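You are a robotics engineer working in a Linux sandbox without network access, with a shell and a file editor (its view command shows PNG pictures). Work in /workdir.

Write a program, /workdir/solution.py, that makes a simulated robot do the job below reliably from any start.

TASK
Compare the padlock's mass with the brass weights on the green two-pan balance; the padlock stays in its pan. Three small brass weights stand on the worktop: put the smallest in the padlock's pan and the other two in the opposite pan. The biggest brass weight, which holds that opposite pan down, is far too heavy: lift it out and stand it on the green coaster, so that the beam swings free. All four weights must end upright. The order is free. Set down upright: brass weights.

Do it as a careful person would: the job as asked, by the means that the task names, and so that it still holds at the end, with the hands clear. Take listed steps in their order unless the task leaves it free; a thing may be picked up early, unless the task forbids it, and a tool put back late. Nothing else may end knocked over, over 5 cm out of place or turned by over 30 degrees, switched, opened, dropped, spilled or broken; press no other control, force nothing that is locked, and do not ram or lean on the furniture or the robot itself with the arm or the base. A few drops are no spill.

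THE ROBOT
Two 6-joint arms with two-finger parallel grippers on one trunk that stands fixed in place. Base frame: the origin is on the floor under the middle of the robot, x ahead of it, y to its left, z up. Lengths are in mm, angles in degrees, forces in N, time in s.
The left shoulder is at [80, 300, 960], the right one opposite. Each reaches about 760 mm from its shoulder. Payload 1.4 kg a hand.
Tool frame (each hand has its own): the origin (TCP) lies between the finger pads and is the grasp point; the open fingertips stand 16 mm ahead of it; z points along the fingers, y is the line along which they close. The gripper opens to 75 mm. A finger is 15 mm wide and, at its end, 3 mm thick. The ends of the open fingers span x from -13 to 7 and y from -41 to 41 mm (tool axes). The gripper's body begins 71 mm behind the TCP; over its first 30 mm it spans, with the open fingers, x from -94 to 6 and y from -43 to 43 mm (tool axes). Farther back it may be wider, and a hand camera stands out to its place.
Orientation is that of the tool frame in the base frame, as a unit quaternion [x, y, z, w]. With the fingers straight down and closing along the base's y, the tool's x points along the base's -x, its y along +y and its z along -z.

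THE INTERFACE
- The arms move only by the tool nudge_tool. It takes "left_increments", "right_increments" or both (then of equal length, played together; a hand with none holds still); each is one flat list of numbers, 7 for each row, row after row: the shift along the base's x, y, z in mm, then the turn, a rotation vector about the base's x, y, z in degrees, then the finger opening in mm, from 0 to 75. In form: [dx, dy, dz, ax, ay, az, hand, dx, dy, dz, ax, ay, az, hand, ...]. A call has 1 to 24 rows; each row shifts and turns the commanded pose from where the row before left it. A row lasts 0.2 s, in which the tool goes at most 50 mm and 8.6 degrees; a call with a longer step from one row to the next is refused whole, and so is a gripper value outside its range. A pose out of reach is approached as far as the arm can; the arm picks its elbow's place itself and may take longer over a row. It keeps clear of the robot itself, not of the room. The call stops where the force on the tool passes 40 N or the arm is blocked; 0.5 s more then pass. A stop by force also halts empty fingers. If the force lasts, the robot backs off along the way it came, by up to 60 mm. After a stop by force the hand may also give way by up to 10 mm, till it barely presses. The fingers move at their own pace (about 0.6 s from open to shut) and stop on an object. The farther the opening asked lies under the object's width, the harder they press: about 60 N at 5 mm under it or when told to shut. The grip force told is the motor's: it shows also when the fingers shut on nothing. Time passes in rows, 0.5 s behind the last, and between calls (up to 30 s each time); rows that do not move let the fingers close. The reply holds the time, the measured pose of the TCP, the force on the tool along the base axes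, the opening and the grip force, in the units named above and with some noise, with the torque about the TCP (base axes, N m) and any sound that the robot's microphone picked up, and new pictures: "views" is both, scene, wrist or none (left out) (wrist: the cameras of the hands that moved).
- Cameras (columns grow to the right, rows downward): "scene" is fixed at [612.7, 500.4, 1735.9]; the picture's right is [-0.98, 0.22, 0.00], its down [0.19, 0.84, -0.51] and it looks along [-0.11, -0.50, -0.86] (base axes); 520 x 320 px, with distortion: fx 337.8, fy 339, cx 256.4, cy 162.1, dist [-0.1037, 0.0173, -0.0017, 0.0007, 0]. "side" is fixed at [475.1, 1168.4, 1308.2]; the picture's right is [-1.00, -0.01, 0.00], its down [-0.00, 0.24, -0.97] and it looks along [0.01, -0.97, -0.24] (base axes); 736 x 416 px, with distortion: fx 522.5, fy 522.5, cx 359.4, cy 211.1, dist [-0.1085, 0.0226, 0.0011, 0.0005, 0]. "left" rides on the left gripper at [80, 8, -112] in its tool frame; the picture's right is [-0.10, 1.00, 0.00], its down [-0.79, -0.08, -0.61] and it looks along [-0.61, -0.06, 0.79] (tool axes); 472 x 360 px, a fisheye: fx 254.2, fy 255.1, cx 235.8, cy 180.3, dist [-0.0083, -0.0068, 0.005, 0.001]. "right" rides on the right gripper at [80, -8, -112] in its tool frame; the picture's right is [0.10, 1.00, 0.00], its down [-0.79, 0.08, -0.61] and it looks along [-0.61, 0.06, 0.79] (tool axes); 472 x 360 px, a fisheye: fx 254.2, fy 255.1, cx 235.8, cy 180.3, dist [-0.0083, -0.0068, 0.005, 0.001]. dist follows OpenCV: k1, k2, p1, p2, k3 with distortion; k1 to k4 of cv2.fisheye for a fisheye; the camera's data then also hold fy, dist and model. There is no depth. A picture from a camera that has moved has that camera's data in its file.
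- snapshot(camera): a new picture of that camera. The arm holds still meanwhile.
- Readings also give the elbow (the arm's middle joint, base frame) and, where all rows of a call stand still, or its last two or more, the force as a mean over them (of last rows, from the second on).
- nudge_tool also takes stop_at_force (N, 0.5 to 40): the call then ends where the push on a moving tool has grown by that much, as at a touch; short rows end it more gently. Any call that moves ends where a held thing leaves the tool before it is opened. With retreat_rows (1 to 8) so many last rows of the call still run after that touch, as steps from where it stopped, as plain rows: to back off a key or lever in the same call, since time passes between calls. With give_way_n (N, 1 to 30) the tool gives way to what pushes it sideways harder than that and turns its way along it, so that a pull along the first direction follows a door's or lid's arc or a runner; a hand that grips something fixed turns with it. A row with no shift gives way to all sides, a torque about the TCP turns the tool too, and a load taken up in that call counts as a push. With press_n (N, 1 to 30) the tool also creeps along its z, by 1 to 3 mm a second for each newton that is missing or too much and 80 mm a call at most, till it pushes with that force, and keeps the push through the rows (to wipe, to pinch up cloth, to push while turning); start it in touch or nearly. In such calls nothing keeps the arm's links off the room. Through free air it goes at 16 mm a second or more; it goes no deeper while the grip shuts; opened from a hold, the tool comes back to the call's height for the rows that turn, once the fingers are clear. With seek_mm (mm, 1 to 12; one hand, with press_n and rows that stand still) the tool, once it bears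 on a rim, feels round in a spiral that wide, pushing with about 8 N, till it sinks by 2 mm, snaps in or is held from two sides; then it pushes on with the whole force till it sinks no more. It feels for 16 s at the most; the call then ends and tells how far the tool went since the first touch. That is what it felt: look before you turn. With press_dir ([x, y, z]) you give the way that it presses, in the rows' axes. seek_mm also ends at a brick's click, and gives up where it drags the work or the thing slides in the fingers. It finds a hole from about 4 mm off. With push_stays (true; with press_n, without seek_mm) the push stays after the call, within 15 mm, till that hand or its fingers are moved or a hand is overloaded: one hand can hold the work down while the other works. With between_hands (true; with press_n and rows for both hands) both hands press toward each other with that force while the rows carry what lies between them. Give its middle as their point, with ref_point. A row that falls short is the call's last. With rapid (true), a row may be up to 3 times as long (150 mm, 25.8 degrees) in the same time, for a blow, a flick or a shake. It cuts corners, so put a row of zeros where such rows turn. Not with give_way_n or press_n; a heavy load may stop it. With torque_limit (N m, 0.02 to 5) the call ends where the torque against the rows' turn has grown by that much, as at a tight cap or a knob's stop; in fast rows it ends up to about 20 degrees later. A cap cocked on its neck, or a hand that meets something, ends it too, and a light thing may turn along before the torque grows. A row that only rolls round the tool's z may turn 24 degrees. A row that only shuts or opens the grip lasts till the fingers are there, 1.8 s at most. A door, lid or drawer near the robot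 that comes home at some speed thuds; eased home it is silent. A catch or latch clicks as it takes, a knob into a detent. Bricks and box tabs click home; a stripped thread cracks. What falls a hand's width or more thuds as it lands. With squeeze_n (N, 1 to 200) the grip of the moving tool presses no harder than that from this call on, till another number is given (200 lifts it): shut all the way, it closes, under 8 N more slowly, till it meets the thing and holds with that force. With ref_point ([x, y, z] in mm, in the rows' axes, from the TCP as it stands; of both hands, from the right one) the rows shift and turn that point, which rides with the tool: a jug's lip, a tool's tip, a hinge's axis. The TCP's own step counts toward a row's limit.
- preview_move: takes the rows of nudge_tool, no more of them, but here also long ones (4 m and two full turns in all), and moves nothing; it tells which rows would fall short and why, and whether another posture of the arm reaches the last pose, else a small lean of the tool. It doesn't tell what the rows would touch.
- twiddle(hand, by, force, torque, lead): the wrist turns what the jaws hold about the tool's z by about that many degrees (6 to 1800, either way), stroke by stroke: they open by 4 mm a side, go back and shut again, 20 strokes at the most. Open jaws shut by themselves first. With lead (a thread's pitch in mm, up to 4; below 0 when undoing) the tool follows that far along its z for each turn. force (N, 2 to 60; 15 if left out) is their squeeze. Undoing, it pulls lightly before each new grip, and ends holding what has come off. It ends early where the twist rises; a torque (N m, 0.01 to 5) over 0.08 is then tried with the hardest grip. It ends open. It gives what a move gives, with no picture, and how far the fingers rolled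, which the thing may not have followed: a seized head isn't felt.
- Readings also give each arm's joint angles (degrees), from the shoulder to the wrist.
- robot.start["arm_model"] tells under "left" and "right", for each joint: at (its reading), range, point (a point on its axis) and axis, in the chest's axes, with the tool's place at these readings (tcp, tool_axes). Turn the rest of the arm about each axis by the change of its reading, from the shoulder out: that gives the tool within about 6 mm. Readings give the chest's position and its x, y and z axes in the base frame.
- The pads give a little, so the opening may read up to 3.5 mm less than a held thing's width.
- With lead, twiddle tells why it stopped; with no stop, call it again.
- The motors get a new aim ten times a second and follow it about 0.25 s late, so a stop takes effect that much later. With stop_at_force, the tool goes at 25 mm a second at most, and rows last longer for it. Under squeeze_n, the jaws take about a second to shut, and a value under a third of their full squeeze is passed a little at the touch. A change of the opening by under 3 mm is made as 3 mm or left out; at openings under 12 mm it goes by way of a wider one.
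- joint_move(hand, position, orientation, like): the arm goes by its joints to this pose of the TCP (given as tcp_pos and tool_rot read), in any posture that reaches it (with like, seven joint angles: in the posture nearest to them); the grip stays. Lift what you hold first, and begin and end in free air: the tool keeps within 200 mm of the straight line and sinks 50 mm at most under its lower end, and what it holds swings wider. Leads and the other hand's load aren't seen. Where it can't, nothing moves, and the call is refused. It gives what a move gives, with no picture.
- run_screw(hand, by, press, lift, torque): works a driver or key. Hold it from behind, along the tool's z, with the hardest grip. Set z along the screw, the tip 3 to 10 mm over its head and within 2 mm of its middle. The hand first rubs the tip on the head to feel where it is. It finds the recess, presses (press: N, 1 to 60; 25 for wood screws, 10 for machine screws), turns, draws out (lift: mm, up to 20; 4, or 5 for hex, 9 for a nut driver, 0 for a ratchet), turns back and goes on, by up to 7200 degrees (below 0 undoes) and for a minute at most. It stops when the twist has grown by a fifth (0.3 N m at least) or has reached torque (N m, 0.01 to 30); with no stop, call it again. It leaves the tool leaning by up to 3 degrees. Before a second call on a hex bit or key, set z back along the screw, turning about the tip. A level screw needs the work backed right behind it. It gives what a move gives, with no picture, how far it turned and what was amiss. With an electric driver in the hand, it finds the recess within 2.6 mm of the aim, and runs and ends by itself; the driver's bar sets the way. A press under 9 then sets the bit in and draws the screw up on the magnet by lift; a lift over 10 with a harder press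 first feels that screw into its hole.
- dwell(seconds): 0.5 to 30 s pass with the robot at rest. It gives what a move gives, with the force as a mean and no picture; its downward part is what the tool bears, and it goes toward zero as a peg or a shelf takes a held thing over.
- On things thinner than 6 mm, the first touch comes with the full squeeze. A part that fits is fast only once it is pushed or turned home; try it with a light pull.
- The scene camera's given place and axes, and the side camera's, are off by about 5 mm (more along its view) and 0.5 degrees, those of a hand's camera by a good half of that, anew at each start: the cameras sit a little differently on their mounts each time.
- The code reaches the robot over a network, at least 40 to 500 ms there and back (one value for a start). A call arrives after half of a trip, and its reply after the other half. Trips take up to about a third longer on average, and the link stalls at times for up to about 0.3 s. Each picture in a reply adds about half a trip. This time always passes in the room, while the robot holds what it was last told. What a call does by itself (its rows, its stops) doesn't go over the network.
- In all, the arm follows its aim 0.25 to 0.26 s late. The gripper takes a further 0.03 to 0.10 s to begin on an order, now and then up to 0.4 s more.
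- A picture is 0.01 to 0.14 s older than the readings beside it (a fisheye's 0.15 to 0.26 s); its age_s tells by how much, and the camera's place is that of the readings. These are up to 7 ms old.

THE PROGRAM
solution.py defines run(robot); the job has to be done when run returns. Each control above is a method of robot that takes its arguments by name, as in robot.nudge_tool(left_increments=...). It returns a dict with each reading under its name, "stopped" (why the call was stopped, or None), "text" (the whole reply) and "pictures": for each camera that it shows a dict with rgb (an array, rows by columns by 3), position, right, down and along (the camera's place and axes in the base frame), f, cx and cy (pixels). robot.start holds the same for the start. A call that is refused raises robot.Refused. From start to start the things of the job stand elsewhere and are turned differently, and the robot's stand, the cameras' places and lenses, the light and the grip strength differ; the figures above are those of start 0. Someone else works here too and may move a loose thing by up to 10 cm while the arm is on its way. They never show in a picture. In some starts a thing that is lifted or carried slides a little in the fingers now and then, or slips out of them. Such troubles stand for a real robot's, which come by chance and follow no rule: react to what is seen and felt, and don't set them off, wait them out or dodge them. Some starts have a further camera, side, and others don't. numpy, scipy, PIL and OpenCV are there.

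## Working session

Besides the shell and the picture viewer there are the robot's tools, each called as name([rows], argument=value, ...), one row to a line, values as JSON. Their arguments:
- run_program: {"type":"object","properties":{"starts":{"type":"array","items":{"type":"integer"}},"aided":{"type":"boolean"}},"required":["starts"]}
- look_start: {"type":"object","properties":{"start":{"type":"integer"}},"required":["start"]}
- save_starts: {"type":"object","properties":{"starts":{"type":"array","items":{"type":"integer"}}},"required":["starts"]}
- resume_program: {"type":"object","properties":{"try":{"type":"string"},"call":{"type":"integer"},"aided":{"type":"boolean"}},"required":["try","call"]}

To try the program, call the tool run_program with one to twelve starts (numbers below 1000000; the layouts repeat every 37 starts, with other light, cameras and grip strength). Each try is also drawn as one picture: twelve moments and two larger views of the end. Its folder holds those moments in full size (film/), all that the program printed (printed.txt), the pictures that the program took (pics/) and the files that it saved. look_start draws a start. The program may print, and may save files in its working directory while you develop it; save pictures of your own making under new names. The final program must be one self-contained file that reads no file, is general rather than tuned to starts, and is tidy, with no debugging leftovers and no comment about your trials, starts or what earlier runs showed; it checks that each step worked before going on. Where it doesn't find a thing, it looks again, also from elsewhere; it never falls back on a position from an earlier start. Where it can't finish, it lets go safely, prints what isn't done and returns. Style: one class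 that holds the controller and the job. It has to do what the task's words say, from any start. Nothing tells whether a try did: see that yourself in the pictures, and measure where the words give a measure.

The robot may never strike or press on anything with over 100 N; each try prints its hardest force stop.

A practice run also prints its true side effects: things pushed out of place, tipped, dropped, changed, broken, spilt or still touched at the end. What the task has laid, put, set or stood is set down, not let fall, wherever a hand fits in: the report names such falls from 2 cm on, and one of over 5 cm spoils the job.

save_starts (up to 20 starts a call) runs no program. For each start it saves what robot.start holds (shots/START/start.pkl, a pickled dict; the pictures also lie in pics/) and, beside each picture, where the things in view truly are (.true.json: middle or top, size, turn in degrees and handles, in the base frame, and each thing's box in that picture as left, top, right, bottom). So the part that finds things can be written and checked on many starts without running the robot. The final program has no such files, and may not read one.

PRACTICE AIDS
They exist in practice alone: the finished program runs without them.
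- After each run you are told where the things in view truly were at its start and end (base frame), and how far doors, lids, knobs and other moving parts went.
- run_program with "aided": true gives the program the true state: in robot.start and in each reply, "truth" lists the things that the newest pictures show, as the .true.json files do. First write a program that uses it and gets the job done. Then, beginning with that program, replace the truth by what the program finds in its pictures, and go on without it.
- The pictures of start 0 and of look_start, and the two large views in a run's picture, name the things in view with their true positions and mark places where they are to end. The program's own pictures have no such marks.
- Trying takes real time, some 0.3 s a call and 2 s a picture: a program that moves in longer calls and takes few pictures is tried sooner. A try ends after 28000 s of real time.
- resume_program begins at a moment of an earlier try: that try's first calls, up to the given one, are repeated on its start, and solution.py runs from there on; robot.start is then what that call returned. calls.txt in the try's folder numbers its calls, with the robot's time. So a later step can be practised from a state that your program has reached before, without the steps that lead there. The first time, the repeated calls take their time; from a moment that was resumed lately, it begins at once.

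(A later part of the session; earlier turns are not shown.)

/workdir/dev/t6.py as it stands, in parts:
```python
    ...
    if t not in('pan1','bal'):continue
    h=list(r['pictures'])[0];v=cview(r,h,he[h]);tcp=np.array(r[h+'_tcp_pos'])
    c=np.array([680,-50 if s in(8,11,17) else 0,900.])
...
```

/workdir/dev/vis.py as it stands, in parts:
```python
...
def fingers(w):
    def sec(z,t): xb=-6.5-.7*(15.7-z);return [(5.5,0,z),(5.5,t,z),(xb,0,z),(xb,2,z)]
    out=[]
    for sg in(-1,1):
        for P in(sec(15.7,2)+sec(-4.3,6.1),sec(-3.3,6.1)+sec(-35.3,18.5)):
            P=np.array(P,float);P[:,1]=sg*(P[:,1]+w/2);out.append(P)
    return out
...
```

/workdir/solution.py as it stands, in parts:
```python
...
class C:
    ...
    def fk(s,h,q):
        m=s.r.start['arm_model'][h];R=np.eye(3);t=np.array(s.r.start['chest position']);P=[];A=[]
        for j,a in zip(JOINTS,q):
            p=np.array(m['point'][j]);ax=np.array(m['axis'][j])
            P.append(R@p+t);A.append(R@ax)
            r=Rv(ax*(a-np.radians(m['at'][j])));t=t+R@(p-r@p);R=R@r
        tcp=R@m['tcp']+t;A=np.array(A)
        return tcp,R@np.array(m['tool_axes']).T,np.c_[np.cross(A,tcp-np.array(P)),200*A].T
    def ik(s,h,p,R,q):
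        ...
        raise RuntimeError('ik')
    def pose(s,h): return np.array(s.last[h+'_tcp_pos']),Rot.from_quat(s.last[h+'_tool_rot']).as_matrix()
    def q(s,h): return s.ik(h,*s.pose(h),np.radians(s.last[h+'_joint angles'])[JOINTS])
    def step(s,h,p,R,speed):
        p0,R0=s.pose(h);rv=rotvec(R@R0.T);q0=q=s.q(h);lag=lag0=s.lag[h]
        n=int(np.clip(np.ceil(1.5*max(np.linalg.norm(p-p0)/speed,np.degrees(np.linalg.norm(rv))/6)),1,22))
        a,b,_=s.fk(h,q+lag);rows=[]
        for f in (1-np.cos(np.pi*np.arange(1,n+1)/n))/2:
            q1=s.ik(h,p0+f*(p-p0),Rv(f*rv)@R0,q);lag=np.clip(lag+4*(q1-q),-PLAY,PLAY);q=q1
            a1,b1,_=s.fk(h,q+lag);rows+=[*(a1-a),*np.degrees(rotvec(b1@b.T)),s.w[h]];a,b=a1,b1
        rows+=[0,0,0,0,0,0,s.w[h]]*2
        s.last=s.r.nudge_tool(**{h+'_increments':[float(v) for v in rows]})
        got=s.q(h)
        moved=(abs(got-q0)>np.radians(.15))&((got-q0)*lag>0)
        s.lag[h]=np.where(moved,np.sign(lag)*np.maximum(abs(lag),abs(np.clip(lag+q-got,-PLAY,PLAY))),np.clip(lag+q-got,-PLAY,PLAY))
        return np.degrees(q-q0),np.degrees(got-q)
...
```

```bash
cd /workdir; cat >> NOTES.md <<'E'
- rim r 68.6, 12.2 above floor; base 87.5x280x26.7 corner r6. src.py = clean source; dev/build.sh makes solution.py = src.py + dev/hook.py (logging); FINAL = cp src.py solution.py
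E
cat > src.py <<'E'
"""Compare the padlock with the brass weights on the two-pan balance.

Lengths are in mm.  Things are found by fitting their outlines to the edges in a picture.
The hands are not quite where they are read, so each hand picture is first registered on
the balance, which corrects that hand's pose; all poses below are corrected ones.
"""
from itertools import product
from types import SimpleNamespace as Record

import cv2
import numpy as np
from scipy.spatial import ConvexHull
from scipy.spatial.transform import Rotation

UP = np.array([0., 0., 1.])
WORKTOP, FRONT_EDGE = 900., 485.
DIAMETERS = {500: 45., 20: 15.4, 100: 26.3, 50: 20.9}  # by grams, in the order of the work
PAN_RADIUS, PAN_FLOOR, PAN_DEPTH = 68.6, 45., 12.2
PAN_ARM, PAN_LEVEL, PAN_TRAVEL = 99., 996., 16.  # reach of the beam, mid height, half swing
COASTER_RADIUS, COASTER_HEIGHT = 55., 5.
PANS = {"left pan": 1, "right pan": -1}
JOINTS = [0, 1, 3, 4, 5, 6]
PLAY = np.radians([.15, .55, .35, .28, .22, .25])  # by how much a joint trails its aim
FINE_PLAY = np.radians([.1, .55, .3, .2, .15, 0])
RAMP = (80., 38., 14., 0.)  # heights of the stops on the way down to a grip
GAP = 22.  # by how much the fingers open beyond a weight
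FIXED = np.zeros(6)


def unit(v):
    return v / (np.linalg.norm(v, axis=-1, keepdims=True) + 1e-12)


def turn(vector):
    return cv2.Rodrigues(np.asarray(vector, float))[0]


def turn_vector(matrix):
    return Rotation.from_matrix(matrix).as_rotvec()


def heading(degrees):
    return turn(np.radians(degrees) * UP)[:, 0]


def tool_axes(tilt, azimuth):
    """Fingers raised by tilt from straight down, pointing along azimuth, closing level."""
    return turn(np.radians(azimuth) * UP) @ turn([0, -np.radians(tilt), 0]) @ np.diag([-1., 1, -1])


def lathe(*rings, count=48):
    a = np.linspace(0, 2 * np.pi, count, endpoint=False)
    return np.vstack([np.c_[r * np.cos(a), r * np.sin(a), np.full(count, z)] for r, z in rings])


def grid(*axes):
    return np.array(list(product(*axes)), float)


def ball(radius):
    angles = np.linspace(-np.pi / 2, np.pi / 2, 7)
    return lathe(*zip(radius * np.cos(angles), radius * np.sin(angles)), count=12)


def rounded_box(half_x, half_y, height, radius):
    corners = grid((radius - half_x, half_x - radius), (radius - half_y, half_y - radius),
                   (radius, height - radius))
    points = (corners[:, None] + ball(radius)).reshape(-1, 3)
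    return points[ConvexHull(points).vertices]


def moved(pieces, position, axes=np.eye(3)):
    """A solid is a list of convex pieces, each given by its corners."""
    return [piece @ axes.T + position for piece in pieces]


def weight_solid(d):
    return [lathe((d / 2, 0), (d / 2, .76 * d)),
            lathe((.168 * d, .7 * d), (.168 * d, .93 * d)),
            lathe((.168 * d, .915 * d), (.298 * d, 1.025 * d), (.225 * d, 1.155 * d))]


def finger_solid(width):
    """Both fingers in the tool frame, from the tips backward."""
    cuts = [np.array([(5.5, 0, z), (5.5, thick, z), (back, 0, z), (back, max(2, thick / 3), z)])
            for z, thick, back in ((15.7, 2, -6.5), (-4, 6.1, -20.3), (-35, 18.5, -42), (-71, 25, -80))]
    return [(np.vstack(pair) + [0, width / 2, 0]) * [1, side, 1]
            for pair in zip(cuts, cuts[1:]) for side in (-1, 1)]


HAND_BODY = lathe((50, -71), (50, -170), count=16) * [1, .92, 1] + [-44, 0, 0]
BALANCE_BASE = rounded_box(43.7, 140, 26.7, 6)
PADLOCK = [rounded_box(20, 17, 15, 2) + [0, -14, 0],
           lathe((15, 4.5), (15, 10.5), count=24) * [1, 1.1, 1] + [0, 14.5, 0]]


class Weighing:
    """The controller and the job.  A step that fails raises RuntimeError and is tried anew."""

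    def __init__(self, robot):
        self.robot = robot
        self.reading = robot.start
        self.balance = self.coaster = self.padlock = None
        self.weights = [Record(grams=grams, size=size, on=None, place=None, goal=None)
                        for grams, size in DIAMETERS.items()]
        self.hands = [self.new_hand(name, side) for name, side in (("left", 1), ("right", -1))]

    # ------------------------------------------------------------------ pictures

    def new_hand(self, name, side):
        """Set up a hand; the sight of its own fingertips tells where its camera sits."""
        hand = Record(name=name, side=side, shift=np.zeros(3), skew=np.eye(3), lag=np.zeros(6),
                      opening=75., held=None, hold=None, parked=False, registered=False)
        picture = self.reading["pictures"][name]
        tcp, axes = self.pose(hand)
        camera = self.new_view(picture)
        hand.eye, hand.eye_axes = (camera.origin - tcp) @ axes, axes.T @ camera.axes
        tips = moved(finger_solid(self.reading[name + "_width"])[:4], tcp, axes)
        dark = np.clip((95 - cv2.GaussianBlur(camera.rgb.max(2), (0, 0), .6)) / 25, 0, 1)
        start, _ = self.search(camera, [tips], dark, self.across(camera, tcp, 6, .5))
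        found = self.fit(camera, lambda x: [moved(tips, start + x)], FIXED, [4, 4, 4], dark, loose=0)
        if found.good > .3:
            hand.eye = hand.eye - (start + found.x) @ axes
        return hand

    def new_view(self, picture, hand=None):
        """A white-balanced picture with its colour maps and its camera's pose."""
        rgb = picture["rgb"].astype(np.float32)
        greys = cv2.GaussianBlur(rgb, (0, 0), 1.5).reshape(-1, 3)
        greys = greys[(greys[:, 1] > np.percentile(greys[:, 1], 45)) & (greys.max(1) < 245)]
        rgb = rgb / np.median(greys / greys[:, 1:2], axis=0) * (130 / np.median(greys[:, 1]))
        r, g, b = cv2.GaussianBlur(rgb, (0, 0), .6).transpose(2, 0, 1)
        hue = (g - b) / np.maximum(r - b, 1)
        brass = (np.clip(((r - b) / (r + b + 25) - .15) / .2, 0, 1)
                 * np.clip((hue - .2) / .15, 0, 1) * np.clip((1.3 - hue) / .2, 0, 1))
        green = np.clip(((g - r) / (g + r + 20) - .02) / .04, 0, 1) * (g > .95 * b)
        u, _, vt = np.linalg.svd(np.array([picture["right"], picture["down"], picture["along"]]).T)
        view = Record(rgb=rgb, brass=brass, green=green, free=np.ones_like(brass), hand=hand,
                      focal=np.array([picture["f"], picture.get("fy", picture["f"])]),
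                      centre=np.array([picture["cx"], picture["cy"]]),
                      dist=np.array(picture.get("dist", np.zeros(5)), float),
                      fisheye=picture.get("model") == "fisheye",
                      origin=np.array(picture["position"], float), axes=u @ vt,
                      eye=np.zeros(3), eye_axes=np.eye(3))
        if hand:
            view.origin, view.axes = self.pose(hand)
            view.eye, view.eye_axes = hand.eye, hand.eye_axes
            own = finger_solid(self.reading[hand.name + "_width"]) + [HAND_BODY] + self.load(hand)
            view.free = 1 - self.cover(view, moved(own, view.origin, view.axes))
        return view

    @staticmethod
    def viewpoint(view):
        return view.origin + view.axes @ view.eye

    @staticmethod
    def project(view, points, error=FIXED):
        """Pixels of points, with the camera's carrier shifted and turned by error."""
        local = (points - view.origin - error[:3]) @ view.axes @ turn(error[3:])
        q, k = (local - view.eye) @ view.eye_axes, view.dist
        if view.fisheye:
            angle = np.minimum(np.arctan2(np.linalg.norm(q[..., :2], axis=-1), q[..., 2]), 1.6)
            radius = angle * np.polyval([*k[::-1], 1], angle ** 2)
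            return unit(q[..., :2]) * radius[..., None] * view.focal + view.centre
        xy = q[..., :2] / q[..., 2:]
        r2 = (xy ** 2).sum(-1, keepdims=True)
        xy = xy * (np.polyval([k[4], k[1], k[0], 1], r2) + 2 * xy @ k[[3, 2], None]) + r2 * k[[3, 2]]
        return xy * view.focal + view.centre

    @staticmethod
    def rays(view, pixels):
        lens = cv2.fisheye if view.fisheye else cv2
        flat = (np.array(pixels, float).reshape(-1, 1, 2) - view.centre) / view.focal
        flat = lens.undistortPoints(flat, np.eye(3), view.dist)[:, 0]
        return unit(np.c_[flat, np.ones(len(flat))]) @ (view.axes @ view.eye_axes).T

    def on_plane(self, view, pixels, height):
        eye, rays = self.viewpoint(view), self.rays(view, pixels)
        return eye + rays * (height - eye[2]) / np.minimum(rays[:, 2:], -1e-3)

    def across(self, view, point, radius, step):
        """A grid of shifts square to the line of sight to point."""
        sight = unit(point - self.viewpoint(view))
        side = unit(np.cross(sight, (view.axes @ view.eye_axes)[:, 1]))
        steps = np.arange(-radius, radius + step / 2, step)
        return grid(steps, steps) @ [side, np.cross(sight, side)]

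    def cover(self, view, solid):
        """The part of the picture that a solid takes up, with a margin."""
        mask = np.zeros_like(view.brass)
        for piece in solid:
            hull = cv2.convexHull(self.project(view, piece).round().astype(np.int32))
            cv2.fillConvexPoly(mask, hull, 1)
        return cv2.dilate(mask, np.ones((5, 5)))

    @staticmethod
    def blobs(mask, least):
        """The pixels of each patch of a mask, largest first."""
        count, labels, stats, _ = cv2.connectedComponentsWithStats(mask.astype(np.uint8))
        order = sorted(range(1, count), key=lambda k: -stats[k, 4])
        return [np.argwhere(labels == k)[:, ::-1].astype(float) for k in order if stats[k, 4] >= least]

    @staticmethod
    def sample(image, pixels):
        maps = pixels.reshape(len(pixels), -1, 2).astype(np.float32)
        values = cv2.remap(image, maps, None, cv2.INTER_LINEAR, borderValue=0)
        return values.reshape(pixels.shape[:-1] + image.shape[2:])

    def outline(self, view, solids, step=1.5):
        """Marks along the solids' outlines, each as two corners and a share between them."""
        marks, first = [], 0
        for solid in solids:
            corners = np.vstack(solid) - self.viewpoint(view)
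            sight = unit(corners.mean(0))
            side = unit(np.cross(sight, (view.axes @ view.eye_axes)[:, 1]))
            flat = corners @ np.c_[side, np.cross(sight, side)] / (corners @ sight)[:, None]
            flat = (flat * view.focal[0]).astype(np.float32)
            bounds = np.cumsum([0] + [len(piece) for piece in solid])
            hulls = [a + cv2.convexHull(flat[a:b], returnPoints=False).ravel()
                     for a, b in zip(bounds, bounds[1:])]
            for hull in hulls:
                ahead = np.roll(hull, -1)
                lengths = np.linalg.norm(flat[ahead] - flat[hull], axis=1)
                along = np.arange(step / 2, min(lengths.sum(), 3000), step)
                edge = np.minimum(np.searchsorted(np.cumsum(lengths), along), len(hull) - 1)
                share = 1 - (np.cumsum(lengths)[edge] - along) / lengths[edge]
                a, b = hull[edge], ahead[edge]
                spots = flat[a] + (flat[b] - flat[a]) * share[:, None]
                shown = np.ones(len(spots), bool)
                for other in hulls:
                    if other is not hull:
                        normals = unit(flat[np.roll(other, -1)] - flat[other])[:, ::-1] * [1, -1]
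                        shown &= (spots @ normals.T - (flat[other] * normals).sum(1)).max(1) > 1
                marks.append(np.c_[a + first, b + first, share][shown])
            first += len(corners)
        return np.vstack(marks)

    def trace(self, view, solids, marks, error=FIXED):
        """Points, pixels and outward picture normals of an outline's marks."""
        corners = np.vstack([piece for solid in solids for piece in solid])
        a, b = corners[marks[:, 0].astype(int)], corners[marks[:, 1].astype(int)]
        points = a + (b - a) * marks[:, 2:]
        pixels = self.project(view, points, error)
        tangents = unit(self.project(view, points + .1 * unit(b - a), error) - pixels)
        return points, pixels, tangents[:, ::-1] * [1, -1]

    def edges(self, view, pixels, normals, reach, colour, loose):
        """Offset and trust of the best edge within reach along each normal.

        Edges where colour ends are preferred; loose is the worth of the others.
        """
        steps = np.arange(-reach - 2, reach + 2.01, .25)
        lines = pixels[:, None] + normals[:, None] * steps[:, None]
        aside = .8 * (normals[:, ::-1] * [-1, 1])[:, None]
        rgb = sum(self.sample(view.rgb, lines + k * aside) for k in (-1, 0, 1)) / 3
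        rgb = cv2.GaussianBlur(rgb, (9, 1), 2)
        contrast = np.linalg.norm(rgb[:, 5:-11] - rgb[:, 11:-5], axis=2)
        inside = self.sample(colour, lines)
        ending = np.clip(inside[:, 1:-15] - inside[:, 15:-1], loose, 1)
        steps = steps[8:-8]
        peak = np.zeros(contrast.shape, bool)
        peak[:, 1:-1] = (contrast[:, 1:-1] >= contrast[:, :-2]) & (contrast[:, 1:-1] > contrast[:, 2:])
        score = np.minimum(contrast, 60) ** .5 * ending * peak * np.exp(-.5 * (steps / reach / 1.5) ** 2)
        row, best = np.arange(len(pixels)), np.clip(score.argmax(1), 1, len(steps) - 2)
        a, b, c = (contrast[row, best + k] for k in (-1, 0, 1))
        offset = steps[best] + .25 * np.clip(.5 * (a - c) / np.minimum(a - 2 * b + c, -1e-6), -1, 1)
        trust = np.clip((ending[row, best] - .15) / .4, 0, 1) * np.clip(b / 25, 0, 1) * peak[row, best]
        return offset, trust * self.sample(view.free, lines).min(1)

    def search(self, view, solids, colour, shifts, loose=0.):
        """The shift of the solids at which their outlines are best seen, and its score."""
        points, _, normals = self.trace(view, solids, self.outline(view, solids, 2.))
        every = slice(None, None, 1 + len(points) // 250)
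        pixels = self.project(view, points[every, None] + shifts)
        inner, outer = pixels - 1.3 * normals[every, None], pixels + 1.3 * normals[every, None]
        contrast = np.linalg.norm(self.sample(view.rgb, inner) - self.sample(view.rgb, outer), axis=2)
        ending = np.clip(self.sample(colour, inner) - self.sample(colour, outer), loose, 1)
        score = (np.minimum(contrast / 30, 1) * ending * self.sample(view.free, outer)).mean(0)
        return shifts[score.argmax()], score.max()

    def fit(self, view, model, slack, spread, colour, reaches=(5, 3, 2, 1.5), loose=.3):
        """Fit the solids model(x) to the picture's edges.

        slack and spread are the expected sizes of the camera's pose error and of x.
        """
        scale = np.r_[slack, spread].astype(float)
        state = np.zeros(len(scale))
        for reach in reaches:
            x = state * scale
            solids = model(x[6:])
            marks = self.outline(view, solids)
            _, pixels, normals = self.trace(view, solids, marks, x[:6])
            offset, trust = self.edges(view, pixels, normals, reach, colour, loose if reach <= 3 else 0)
            slopes = np.array([((self.trace(view, model(y[6:]), marks, y[:6])[1] - pixels)
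                                * normals).sum(1) for y in x + np.diag(scale) / 1e3]).T * 1e3
            change = np.zeros(len(scale))
            for k in range(8):
                worth = trust / (1 + ((offset - slopes @ change) / max(.4, reach * .7 ** k / 2)) ** 2) ** 2
                change = np.linalg.solve(slopes.T @ (slopes * worth[:, None]) + np.eye(len(scale)),
                                         slopes.T @ (worth * offset) - state)
            state = state + change
        shown = self.sample(view.free, pixels)
        agreed = (trust * (abs(offset - slopes @ change) < .8)).sum()
        return Record(error=(state * scale)[:6], x=(state * scale)[6:], shown=shown.mean(),
                      good=agreed / max(shown.sum(), .4 * len(shown), 1))

    @staticmethod
    def correct(view, error):
        """Take a fitted pose error over into a view and its hand."""
        view.origin, view.axes = view.origin + error[:3], view.axes @ turn(error[3:])
        if view.hand:
            view.hand.shift = view.hand.shift + error[:3]
            view.hand.skew = view.hand.skew @ turn(error[3:])

    # ------------------------------------------------------------------ finding things

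    def pan(self, name, balance=None):
        """The middle of a pan's floor.  A balance is x, y, its yaw and the left pan's rise."""
        x, y, yaw, swing = self.balance if balance is None else balance
        return np.array([x, y, PAN_LEVEL]) + PANS[name] * (turn(yaw * UP) @ [0, PAN_ARM, swing])

    def level(self, support):
        if support in PANS:
            return self.pan(support)[2]
        return WORKTOP + COASTER_HEIGHT * (support == "coaster")

    def foot(self, thing):
        return np.r_[thing.place[:2], self.level(thing.on)]

    def balance_solids(self, balance):
        rim = lathe((PAN_RADIUS, PAN_DEPTH), count=90)
        base = moved([BALANCE_BASE], np.r_[balance[:2], WORKTOP], turn(balance[2] * UP))
        return [[rim + self.pan(name, balance)] for name in PANS] + [base]

    def find_balance(self, view):
        """The two largest brass patches are the pans; their widths tell their distances."""
        middles = []
        for blob in self.blobs(view.brass * view.free > .5, 200)[:2]:
            rays = self.rays(view, cv2.convexHull(blob.astype(np.float32)))
            spans = np.linalg.norm(rays[:, None] - rays, axis=2)
            a, b = np.unravel_index(spans.argmax(), spans.shape)
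            middles.append(self.viewpoint(view) + unit(rays[a] + rays[b]) * 2 * PAN_RADIUS / spans.max())
        if len(middles) < 2:
            return
        eye, best = self.viewpoint(view), .3
        slack = [0, 0, 12, .05, .05, .05] if view.hand else [0, 0, 5, .005, .005, .005]
        for swing in (PAN_TRAVEL, -PAN_TRAVEL):
            ends = np.array(sorted(middles, key=lambda p: -p[1]))
            if not view.hand:
                heights = PAN_LEVEL + PAN_DEPTH + np.array([[swing], [-swing]])
                ends = eye + (ends - eye) * (heights - eye[2]) / (ends[:, 2:] - eye[2])
            beam = ends[0] - ends[1]
            guess = np.r_[ends.mean(0)[:2], np.arctan2(-beam[0], beam[1]), swing]
            found = self.fit(view, lambda x: self.balance_solids(guess + x), slack, [25, 25, .15, 1],
                             np.maximum(view.brass, view.green), (20, 14, 10, 7, 5, 3, 2, 1.5))
            if found.good > best:
                best, self.balance = found.good, guess + found.x

    def register(self, view, swinging):
        """Correct the hand's pose by the balance; if that may have swung, measure the beam too."""
        hand, colour = view.hand, np.maximum(view.brass, view.green)
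        slack = [6, 6, 6, .015, .015, .015] if hand.registered else [10, 10, 12, .06, .06, .06]
        swings = [self.balance[3]] + [-PAN_TRAVEL, -8, 0, 8, PAN_TRAVEL] * swinging
        best = None
        for radius in (0, 36) if hand.registered else (36,):
            shifts = self.across(view, np.r_[self.balance[:2], PAN_LEVEL], radius, 2)
            for swing in swings:
                guess = np.r_[self.balance[:3], swing]
                shift, _ = self.search(view, self.balance_solids(guess), colour, shifts)
                found = self.fit(
                    view, lambda x: [moved(s, shift) for s in self.balance_solids(guess + [0, 0, 0, x[0]])],
                    slack, [5 * swinging], colour, (12, 9, 6, 4, 3, 2, 1.5)[0 if radius else 2:])
                if best is None or found.good > best[0] + .02:
                    best = found.good, found.error - np.r_[shift, 0, 0, 0], swing + found.x[0]
            if best[0] > .33:
                self.correct(view, best[1])
                self.balance[3] = np.clip(best[2], -PAN_TRAVEL, PAN_TRAVEL)
                hand.registered = True
                return True
        return False

    def look(self, hand, swinging=False):
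        """A picture from a hand at rest, registered on the balance where that shows."""
        self.send(hand, [np.zeros(6)], views="wrist")
        view = self.new_view(self.reading["pictures"][hand.name], hand)
        if self.balance is None:
            self.find_balance(view)
        view.registered = self.balance is not None and self.register(view, swinging)
        return view

    def scan_worktop(self, view):
        """Note the weights on the worktop, told apart by their size, and the coaster."""
        pans = [lathe((PAN_FLOOR, -5), (PAN_RADIUS + 2, PAN_DEPTH)) + self.pan(name) for name in PANS]
        in_pans = [piece for weight in self.weights if weight.on in PANS
                   for piece in moved(weight_solid(weight.size + 4), self.foot(weight))]
        clear = view.free * (1 - self.cover(view, pans + in_pans))
        self.find_coaster(view)
        sightings = []
        for blob in self.blobs(view.brass * clear > .5, 15)[:12]:
            middle = self.on_plane(view, blob.mean(0), WORKTOP + 10)[0]
            size = np.sqrt(len(blob)) * np.linalg.norm(middle - self.viewpoint(view)) / view.focal[0]
            middle = self.on_plane(view, blob.mean(0), WORKTOP + .47 * size)[0]
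            local = (middle - np.r_[self.balance[:2], 0]) @ turn(self.balance[2] * UP)
            if not (9 < size < 60 and FRONT_EDGE - 20 < middle[0] < 820) or (abs(local[:2]) < [44, 140]).all():
                continue
            on_coaster = self.coaster is not None and np.linalg.norm(middle[:2] - self.coaster) < COASTER_RADIUS
            support = "coaster" if on_coaster else "worktop"
            foot = np.r_[middle[:2], self.level(support)]
            found = self.fit(view, lambda x: [moved(weight_solid(size + x[2]), foot + [*x[:2], 0])],
                             FIXED, [15, 15, size / 4], view.brass, (4, 3, 2, 1.5, 1.5))
            weight = min(self.weights, key=lambda w: abs(np.log(abs(size + found.x[2]) / w.size)))
            if found.good > .55 and abs((size + found.x[2]) / weight.size - 1) < .11:
                sightings.append((found.good, weight, support, foot[:2] + found.x[:2]))
        for _, weight, support, place in sorted(sightings, key=lambda s: s[0]):
            if weight.on in (None, "worktop", "coaster"):
                for other in self.weights:
                    if other.on == support and np.linalg.norm(other.place - place) < 14:
                        other.on = None
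                weight.on, weight.place = support, place

    def find_coaster(self, view):
        base = self.cover(view, self.balance_solids(self.balance)[2])
        for blob in self.blobs(view.green * view.free * (1 - base) > .5, 250)[:3]:
            points = self.on_plane(view, blob[::3], self.level("coaster"))
            middle, radius = cv2.minEnclosingCircle(points[:, :2].astype(np.float32))
            if not .7 < radius / COASTER_RADIUS < 1.4:
                continue
            disc = lathe((COASTER_RADIUS, 0), (COASTER_RADIUS, COASTER_HEIGHT)) + [*middle, WORKTOP]
            found = self.fit(view, lambda x: [[disc + x]], FIXED, [20, 20, 3], view.green, (10, 7, 4, 3, 2))
            if found.good > .45:
                self.coaster = middle + found.x[:2]
                return True
        return False

    def find_in_pan(self, view, weight, name):
        """Search a pan's floor for a standing weight."""
        middle, room = self.pan(name), PAN_FLOOR + 6 - weight.size / 2
        steps = np.arange(-room, room, 1.5)
        shifts = grid(steps, steps, [0])
        shift, _ = self.search(view, [moved(weight_solid(weight.size), middle)], view.brass,
                               shifts[np.linalg.norm(shifts, axis=1) < room], loose=.7)
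        found = self.fit(view, lambda x: [moved(weight_solid(weight.size), middle + shift + x)],
                         FIXED, [4, 4, 1], view.brass, (3, 2, 1.5), loose=.6)
        if found.good > .55:
            weight.on, weight.place = name, (middle + shift + found.x)[:2]
        return found.good > .55

    def find_padlock(self, view, name):
        """Search a pan's floor for the padlock, lying flat and turned any way."""
        steps = np.arange(-28, 28.1, 2)
        shifts = grid(steps, steps, [0])
        tries = [(*self.search(view, [moved(PADLOCK, self.pan(name), turn(yaw * UP))], view.brass,
                               shifts, loose=1), yaw) for yaw in np.radians(range(0, 360, 10))]
        shift, score, yaw = max(tries, key=lambda t: t[1])
        if score > .5:
            self.padlock = Record(on=name, place=(self.pan(name) + shift)[:2], yaw=yaw)
        return score > .5

    def track(self, view, weight):
        """Measure a weight near its noted place; its support tells the hand's height."""
        foot, solid = self.foot(weight), weight_solid(weight.size)
        loose = .6 if weight.on in PANS else .3
        shift, _ = self.search(view, [moved(solid, foot)], view.brass, self.across(view, foot, 9, .75), loose)
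        found = self.fit(view, lambda x: [moved(solid, foot + shift + x)], [0, 0, 0, .005, .005, .005],
                         [10, 10, 6], view.brass, (3, 3, 2, 1.5), loose)
        shift = shift + found.x
        if found.good < .5 or abs(shift[2]) > 8 or np.linalg.norm(shift) > 18:
            return False
        self.correct(view, found.error - np.r_[0, 0, shift[2], 0, 0, 0])
        weight.place = weight.place + shift[:2]
        return True

    def measure_hold(self, view):
        """Measure how the held weight sits between the fingers."""
        hand = view.hand
        foot, axes = hand.hold
        solid = weight_solid(hand.held.size)
        own = Record(**{**vars(view), "free": np.ones_like(view.free)})

        def model(x, shift):
            return [moved(moved(solid, foot + x[:3], turn([0, x[3], 0]) @ axes), view.origin + shift, view.axes)]

        steps = np.arange(-12, 12.1, .5)
        shifts = np.outer(steps, view.axes @ axes[:, 2])
        shift, _ = self.search(own, model(np.zeros(4), 0), view.brass, shifts, .4)
        found = self.fit(own, lambda x: model(x, shift), FIXED, [3, 1, 3, .06], view.brass, (4, 3, 2, 1.5), .5)
        if found.good > .4:
            hand.hold = foot + found.x[:3] + shift @ view.axes, turn([0, found.x[3], 0]) @ axes

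    # ------------------------------------------------------------------ the arms

    def read_pose(self, hand):
        return (np.array(self.reading[hand.name + "_tcp_pos"], float),
                Rotation.from_quat(self.reading[hand.name + "_tool_rot"]).as_matrix())

    def pose(self, hand):
        tcp, axes = self.read_pose(hand)
        return tcp + hand.shift, axes @ hand.skew

    def forward(self, hand, angles):
        """The tool's pose as read at these joint angles, and its Jacobian (turns at 200 mm)."""
        arm = self.robot.start["arm_model"][hand.name]
        axes, origin = np.eye(3), np.array(self.robot.start["chest position"], float)
        points, directions = [], []
        for joint, angle in zip(JOINTS, angles):
            point, axis = np.array(arm["point"][joint]), np.array(arm["axis"][joint])
            points.append(axes @ point + origin)
            directions.append(axes @ axis)
            swing = turn(axis * (angle - np.radians(arm["at"][joint])))
            origin, axes = origin + axes @ (point - swing @ point), axes @ swing
        tcp, directions = axes @ arm["tcp"] + origin, np.array(directions)
        jacobian = np.c_[np.cross(directions, tcp - points), 200 * directions].T
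        return tcp, axes @ np.array(arm["tool_axes"]).T, jacobian

    def inverse(self, hand, tcp, axes, angles):
        """Joint angles near the given ones at which this pose is read, or None."""
        for _ in range(16):
            now, now_axes, jacobian = self.forward(hand, angles)
            error = np.r_[tcp - now, 200 * turn_vector(axes @ now_axes.T)]
            if np.linalg.norm(error) < .03:
                return angles
            step = np.linalg.solve(jacobian.T @ jacobian + 4 * np.eye(6), jacobian.T @ error)
            angles = angles + step * min(1, .5 / abs(step).max())
        return None

    def angles(self, hand):
        read = np.radians(self.reading[hand.name + "_joint angles"])[JOINTS]
        exact = self.inverse(hand, *self.read_pose(hand), read)
        return read if exact is None else exact

    def reaches(self, hand, tcp, axes):
        """Whether the arm reaches a pose with some stretch and joint range to spare."""
        arm = self.robot.start["arm_model"][hand.name]
        low, high = np.radians(arm["range"])[JOINTS].T
        tcp = tcp - hand.shift + 8 * unit(tcp - self.shoulder(hand))
        angles = self.inverse(hand, tcp, axes @ hand.skew.T, np.radians(arm["at"])[JOINTS])
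        return angles is not None and bool(((angles > low + .06) & (angles < high - .06)).all())

    def shoulder(self, hand):
        start = self.robot.start
        return np.add(start["chest position"], start["arm_model"][hand.name]["point"][0])

    def send(self, hand, steps, **options):
        """Play rows of shifts and turns (radians); make sure that nothing was hit or lost."""
        rows = [float(v) for step in steps for v in (*step[:3], *np.degrees(step[3:]), hand.opening)]
        self.reading = self.robot.nudge_tool(**{hand.name + "_increments": rows}, **options)
        weight = hand.held
        if weight and self.reading[hand.name + "_width"] < weight.size - 6:
            hand.held = weight.on = None
            raise RuntimeError(f"the {weight.grams} g weight slipped out")
        if self.reading["stopped"]:
            raise RuntimeError(f"the {hand.name} arm was stopped: {self.reading['stopped']}")

    def set_fingers(self, hand, opening):
        hand.opening = float(opening)
        self.send(hand, np.zeros((2, 6)))

    def glide(self, hand, tcp, axes, speed):
        """One straight, eased move in which each joint's aim leads by its play."""
        start, start_axes = self.read_pose(hand)
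        shift, swing = tcp - hand.shift - start, turn_vector(axes @ hand.skew.T @ start_axes.T)
        count = int(np.clip(np.ceil(1.5 * max(np.linalg.norm(shift) / speed, np.linalg.norm(swing) / .1)), 1, 22))
        first = angles = self.angles(hand)
        lag, steps = hand.lag, []
        aim = self.forward(hand, angles + lag)
        for share in (1 - np.cos(np.pi * np.arange(1, count + 1) / count)) / 2:
            ahead = self.inverse(hand, start + share * shift, turn(share * swing) @ start_axes, angles)
            if ahead is None:
                raise RuntimeError(f"a pose is out of the {hand.name} arm's reach")
            lag, angles = np.clip(lag + 4 * (ahead - angles), -PLAY, PLAY), ahead
            before, aim = aim, self.forward(hand, angles + lag)
            steps.append(np.r_[aim[0] - before[0], turn_vector(aim[1] @ before[1].T)])
        hand.parked, hand.lag = False, lag
        self.send(hand, steps + [np.zeros(6)] * 2)
        got = self.angles(hand)
        rest = np.clip(lag + angles - got, -PLAY, PLAY)
        dragged = (abs(got - first) > np.radians(.15)) & ((got - first) * lag > 0)
        hand.lag = np.where(dragged, np.sign(lag) * np.maximum(abs(lag), abs(rest)), rest)

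    def move(self, hand, tcp, axes, speed=25.):
        """Go straight to a pose, at speed mm a row at the most."""
        for tolerance in (7, 9, 15):
            self.glide(hand, tcp, axes, speed)
            if np.linalg.norm(self.pose(hand)[0] - tcp) < tolerance:
                return
        raise RuntimeError(f"the {hand.name} hand doesn't get where it is sent")

    def trim(self, hand, tcp, tolerance):
        """Take out a small position error, mostly by the wrist and by joints that need not reverse."""
        for _ in range(4):
            error = tcp - self.pose(hand)[0]
            if np.linalg.norm(error) < tolerance:
                return
            full = self.forward(hand, self.angles(hand))[2]
            jacobian, ease = full[:3], np.array([1, .36, .36, 4, 4, 0])
            change = ease * (jacobian.T @ np.linalg.solve(jacobian * ease @ jacobian.T, error))
            ease = ease * np.where(change * hand.lag < 0, .25, 1)
            change = ease * (jacobian.T @ np.linalg.solve(jacobian * ease @ jacobian.T + 100 * np.eye(3), error))
            lag = np.clip(hand.lag, -FINE_PLAY, FINE_PLAY)
            hand.lag = np.clip(lag + change, -FINE_PLAY, FINE_PLAY)
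            step = full @ (change + hand.lag - lag) / [2, 2, 2, 400, 400, 400]
            self.send(hand, [step, step, np.zeros(6)])

    # ------------------------------------------------------------------ planning

    @staticmethod
    def load(hand):
        return moved(weight_solid(hand.held.size), *hand.hold) if hand.held else []

    def obstacles(self, without=None):
        """Points on everything near the work, but for one weight."""
        if self.balance is None:
            return np.zeros((1, 3))
        frame = np.vstack([grid(np.linspace(-44, 44, 9), np.linspace(-140, 140, 25), [27]),
                           grid([-20, 20], [-8, 8], [40, 55, 70]),
                           grid([0, 20], np.linspace(-24, 24, 7), np.linspace(75, 135, 7))])
        clouds = moved([frame], np.r_[self.balance[:2], WORKTOP], turn(self.balance[2] * UP))
        pan = lathe((PAN_RADIUS, PAN_DEPTH), (58, 4), (PAN_FLOOR, -6), count=60)
        clouds += [pan + self.pan(name) for name in PANS]
        if self.padlock:
            box = grid(np.linspace(-20, 20, 8), np.linspace(-31, 31, 11), [2, 8, 15])
            clouds += moved([box], self.foot(self.padlock), turn(self.padlock.yaw * UP))
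        for weight in self.weights:
            if weight is not without and weight.on not in (None, "hand"):
                rings = np.array([(.5, .1), (.5, .45), (.5, .76), (.3, 1.03), (.2, 1.16)]) * weight.size
                clouds.append(lathe(*rings, count=14) + self.foot(weight))
        return np.vstack(clouds)

    @staticmethod
    def envelope(hand, width, load=()):
        """The faces of a hand's convex pieces and the corners of its camera, in the tool frame."""
        camera = ball(16) + [85, 8 * hand.side, -118]
        stalk = grid([0, 85], [-5, 5], [-124, -114]) + [0, 6 * hand.side, 0]
        pieces = finger_solid(width) + [HAND_BODY, camera, stalk] + [piece[::4] for piece in load]
        faces = [np.unique(ConvexHull(piece).equations.round(3), axis=0) for piece in pieces]
        return Record(faces=np.vstack(faces), firsts=np.cumsum([0] + [len(f) for f in faces[:-1]]), camera=camera)

    @staticmethod
    def clearance(envelope, obstacles, poses):
        """The least room that a hand has in these poses; below zero it collides."""
        room = 40.
        for tcp, axes in poses:
            local = (obstacles - tcp) @ axes
            local = local[(abs(local - [0, 0, -70]) < [135, 100, 140]).all(1)]
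            if len(local):
                beyond = local @ envelope.faces[:, :3].T + envelope.faces[:, 3]
                room = min(room, np.maximum.reduceat(beyond, envelope.firsts, axis=1).min())
            camera = envelope.camera @ axes.T + tcp
            room = min(room, np.maximum(camera[:, 2] - WORKTOP, FRONT_EDGE - 10 - camera[:, 0]).min() - 4)
        return room

    @staticmethod
    def grip_pose(weight, foot, stance, height=0.):
        """The pose whose fingertips' lowest corner lies low on a weight, or height up the ramp."""
        axes, ahead = tool_axes(stance.tilt, stance.azimuth), heading(stance.azimuth)
        corner = foot + (2.5 + .3 * (weight.size - 15)) * UP + .25 * (weight.size - 13) * ahead
        return corner - axes @ [5.5, 0, 15.7] + height * (UP - stance.slope * ahead), axes

    def stances(self, hand, weight, foot, tilts, rise=0.):
        """The best way to grip a weight at foot for each tilt, with its merit: mainly the room."""
        obstacles, best = self.obstacles(weight), {}
        empty = self.envelope(hand, weight.size + GAP)
        radial = np.degrees(np.arctan2(*(foot - self.shoulder(hand))[1::-1]))
        for tilt in tilts:
            stance = Record(tilt=tilt, azimuth=radial, slope=0)
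            tcp, axes = self.grip_pose(weight, foot, stance)
            if not self.reaches(hand, tcp, axes):
                continue
            body = moved(weight_solid(weight.size)[:1], (foot + 6 * UP - tcp) @ axes, axes.T)
            loaded = self.envelope(hand, weight.size, body)
            for aside, slope in product((0, -12, 12, -24, 24, -38, 38, -52, 52), (.5, 1.2)):
                merit = 12 - abs(aside) / 15 - slope / 2
                if tilt in best and best[tilt].merit >= merit:
                    continue
                stance = Record(tilt=tilt, azimuth=radial + aside, slope=slope)
                ramp = [self.grip_pose(weight, foot, stance, height) for height in (0, 7, 14, 25, 38, 58, 80)]
                room = min(self.clearance(empty, obstacles, ramp), self.clearance(loaded, obstacles, ramp[:5]))
                stance.merit = merit + min(room - 12, 0)
                if tilt in best and best[tilt].merit >= stance.merit:
                    continue
                extremes = [ramp[-1], (ramp[0][0] + rise * UP, ramp[0][1])] + [(ramp[4][0] + rise * UP, ramp[4][1])]
                if all(self.reaches(hand, *pose) for pose in extremes):
                    best[tilt] = stance
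        return best

    def spots(self, weight, support):
        """Places to stand a weight on a support, each with a cost."""
        if support == "coaster":
            return [(0, np.r_[self.coaster, self.level(support)])]
        if support == "worktop":
            places = grid([FRONT_EDGE + 50, FRONT_EDGE + 80], range(-125, 126, 25), [WORKTOP])
            others = [w.place for w in self.weights if w.on == "worktop"] + [self.coaster + [0, -30]]
            crowding = [max(0, 110 - np.linalg.norm(others - place[:2], axis=1).min()) for place in places]
            costs = np.array(crowding) / 10 + abs(places[:, 1]) / 100
            return [(costs[k], places[k]) for k in np.argsort(costs)[:3]]
        radius = min(27, PAN_FLOOR - 8 - weight.size / 2)
        shared = sum(w.goal == support for w in self.weights) > 1
        bearings = (105, 255, 135, 225, 180) if shared else (180, 150, 210, 115, 245, 70, 290, 0)
        facing = -15 * PANS[support]
        return [(k / 4, self.pan(support) + radius * heading(facing + bearing * PANS[support]))
                for k, bearing in enumerate(bearings)]

    def plan_setting(self, hand, weight, support, tilts):
        """For each tilt, the best stance and spot at which a hand can stand a weight on a support."""
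        best = {}
        for cost, foot in self.spots(weight, support):
            open_tilts = [tilt for tilt in tilts if tilt not in best or best[tilt].merit < 11.4 - cost]
            for tilt, stance in self.stances(hand, weight, foot, open_tilts).items():
                stance.merit, stance.place, stance.on = stance.merit - cost, foot[:2], support
                if tilt not in best or stance.merit > best[tilt].merit:
                    best[tilt] = stance
        return best

    def plan(self, weight):
        """The hand, grip and support for a weight's next trip, by way of the worktop if need be."""
        tilts, options = range(40, 81, 4), []
        for hand in self.hands:
            grips = self.stances(hand, weight, self.foot(weight), tilts, self.rise(weight))
            for support, detour in ((weight.goal, 0), ("worktop", 7)):
                if not grips or any(option[0] > 11.5 - detour for option in options):
                    continue
                if support == "worktop" and hand.side * self.goal_side(weight) > 0:
                    continue
                settings = self.plan_setting(hand, weight, support, tilts)
                for grip, setting in product(grips.values(), settings.values()):
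                    lean = abs(setting.tilt - grip.tilt)
                    if lean <= 12:
                        merit = min(grip.merit, setting.merit) + (grip.merit + setting.merit - 24) / 5
                        options.append((merit - detour - lean / 8 - grip.tilt / 100, hand, grip, support))
        if not options:
            raise RuntimeError(f"neither hand reaches the {weight.grams} g weight and its place")
        return max(options, key=lambda option: option[0])[1:]

    def goal_side(self, weight):
        return PANS.get(weight.goal) or np.sign(self.coaster[1])

    def rise(self, weight):
        """How far a weight has to go straight up; a pan follows it to its upper stop."""
        follows = PAN_LEVEL + PAN_TRAVEL - self.level(weight.on) if weight.on in PANS else 0
        return 6 + follows

    def travel(self, hand, tcp, axes):
        """Go to a pose, drawing back from the balance on the way where that is needed."""
        start = self.pose(hand)
        height = max(start[0][2], tcp[2])
        backs = []
        for point, frame in (start, (tcp, axes)):
            ahead = unit((point - self.shoulder(hand)) * [1, 1, 0])
            point = point - ahead * max(0, point[0] - FRONT_EDGE - 20) / ahead[0]
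            backs.append((np.r_[point[:2], height], frame))
        envelope = self.envelope(hand, max(hand.opening, self.reading[hand.name + "_width"]), self.load(hand))
        obstacles, best = self.obstacles(), None
        for stops in ([], backs[:1], backs[1:], backs):
            route = [start, *stops, (tcp, axes)]
            poses = [(a + share * (b - a), turn(share * turn_vector(b_axes @ a_axes.T)) @ a_axes)
                     for (a, a_axes), (b, b_axes) in zip(route, route[1:]) for share in np.linspace(.1, 1, 10)]
            room = min(self.clearance(envelope, obstacles, poses), 25) - 2 * len(stops)
            if (best is None or room > best[0]) and all(self.reaches(hand, *pose) for pose in poses[4:-1:5]):
                best = room, route
        if best is None:
            raise RuntimeError(f"the {hand.name} hand has no way to its next pose")
        for pose in best[1][1:]:
            self.move(hand, *pose, speed=20 if hand.held else 30)

    # ------------------------------------------------------------------ the job

    def park(self, hand):
        if not hand.parked:
            self.travel(hand, np.array([370., 350 * hand.side, 1050]), tool_axes(35, 8 * hand.side))
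            hand.parked = True

    def take_turn(self, hand):
        for other in self.hands:
            if other is not hand:
                self.park(other)

    def missing(self):
        names = [f"{weight.grams} g weight" for weight in self.weights if weight.on is None]
        return names + [name for name in ("balance", "coaster", "padlock") if getattr(self, name) is None]

    def survey(self):
        """Look over the worktop with both hands, and from further places while something is missing."""
        rounds = [[(480, 160, 1110, 50, -15), (465, 180, 1070, 30, -10)],
                  [(520, 60, 1120, 50, -5), (470, 40, 1050, 30, -20)],
                  [(540, 300, 1110, 50, -35), (500, 330, 1040, 35, -15)]]
        for lookouts in rounds:
            for hand in self.hands:
                self.take_turn(hand)
                for x, y, z, tilt, azimuth in lookouts:
                    self.travel(hand, np.array([x, y * hand.side, z], float), tool_axes(tilt, azimuth * hand.side))
                    view = self.look(hand, swinging=tilt > 40)
                    if view.registered:
                        self.scan_worktop(view)
                        if tilt > 40:
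                            self.scan_pan(view, hand.name + " pan")
                if not self.missing() and all(h.registered for h in self.hands):
                    return
        raise RuntimeError("not found: " + ", ".join(self.missing() or ["the balance from both hands"]))

    def scan_pan(self, view, name):
        """Seek in a pan what is missing: at first, the big weight if it is down, else the padlock."""
        if self.padlock is None and self.level(name) > PAN_LEVEL:
            self.find_padlock(view, name)
        for weight in self.weights:
            if weight.on is None and (weight.goal or weight.grams == 500 and self.level(name) < PAN_LEVEL):
                self.find_in_pan(view, weight, name)

    def sight(self, hand, weight, high):
        """Look at the weight to be picked up; if it is gone from its place, see where it went."""
        view, noted = self.look(hand), weight.place
        if high and view.registered and weight.on not in PANS:
            self.scan_worktop(view)
        if weight.on and np.linalg.norm(weight.place - noted) < 20 and self.track(view, weight):
            return
        if weight.on in PANS:
            found = self.find_in_pan(view, weight, weight.on)
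        else:
            found = weight.on and np.linalg.norm(weight.place - noted) >= 20
        if not found:
            weight.on = None
        raise RuntimeError(f"the {weight.grams} g weight is not where it was")

    def pick(self, hand, weight, stance):
        self.take_turn(hand)
        self.set_fingers(hand, weight.size + GAP)
        self.travel(hand, *self.grip_pose(weight, self.foot(weight), stance, RAMP[0]))
        self.sight(hand, weight, high=True)
        stance = self.stances(hand, weight, self.foot(weight), [stance.tilt], self.rise(weight)).get(stance.tilt, stance)
        hand.way_out = stance
        for height in RAMP[1:-1]:
            self.move(hand, *self.grip_pose(weight, self.foot(weight), stance, height), speed=15)
            self.sight(hand, weight, high=False)
        self.move(hand, *self.grip_pose(weight, self.foot(weight), stance, 2), speed=8)
        for _ in range(4):
            self.sight(hand, weight, high=False)
            target = self.grip_pose(weight, self.foot(weight), stance)[0]
            error = (self.pose(hand)[0] - target) @ turn(np.radians(stance.azimuth) * UP)
            if np.linalg.norm(error / [2.5, 2, 1.6]) < weight.size ** .5 / 4:
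                break
            self.trim(hand, target, 1.2)
        foot, rise = self.foot(weight), self.rise(weight)
        self.set_fingers(hand, 0)
        if not -4.2 < self.reading[hand.name + "_width"] - weight.size < 1.5:
            weight.on = None
            self.set_fingers(hand, weight.size + GAP)
            raise RuntimeError(f"the fingers didn't close on the {weight.grams} g weight")
        tcp, axes = self.pose(hand)
        hand.hold = (foot - tcp) @ axes * [1, 0, 1], axes.T
        hand.held, weight.on = weight, "hand"
        self.move(hand, tcp + (rise + 4) * UP, axes, speed=5)
        self.withdraw(hand, RAMP[1])

    def withdraw(self, hand, height):
        """Back out along the ramp on which the hand came in."""
        tcp, axes = self.pose(hand)
        stance, hand.way_out = hand.way_out, None
        self.move(hand, tcp + height * (UP - stance.slope * heading(stance.azimuth)), axes, speed=12)

    def setting_pose(self, hand, stance, height):
        """The pose that brings the held weight's lowest point to its spot, or height up the ramp."""
        axes, (foot, _) = tool_axes(stance.tilt, stance.azimuth), hand.hold
        lowest = (np.vstack(self.load(hand)) @ axes[2]).min()
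        tcp = np.r_[stance.place - (axes @ foot)[:2], self.level(stance.on) - lowest]
        return tcp + height * (UP - stance.slope * heading(stance.azimuth)), axes

    def choose_setting(self, hand, support):
        """The stance that sets the held weight down most safely and nearly upright."""
        up = hand.hold[1][:, 2]
        upright = np.degrees(np.arctan2(-up[0], -up[2]))
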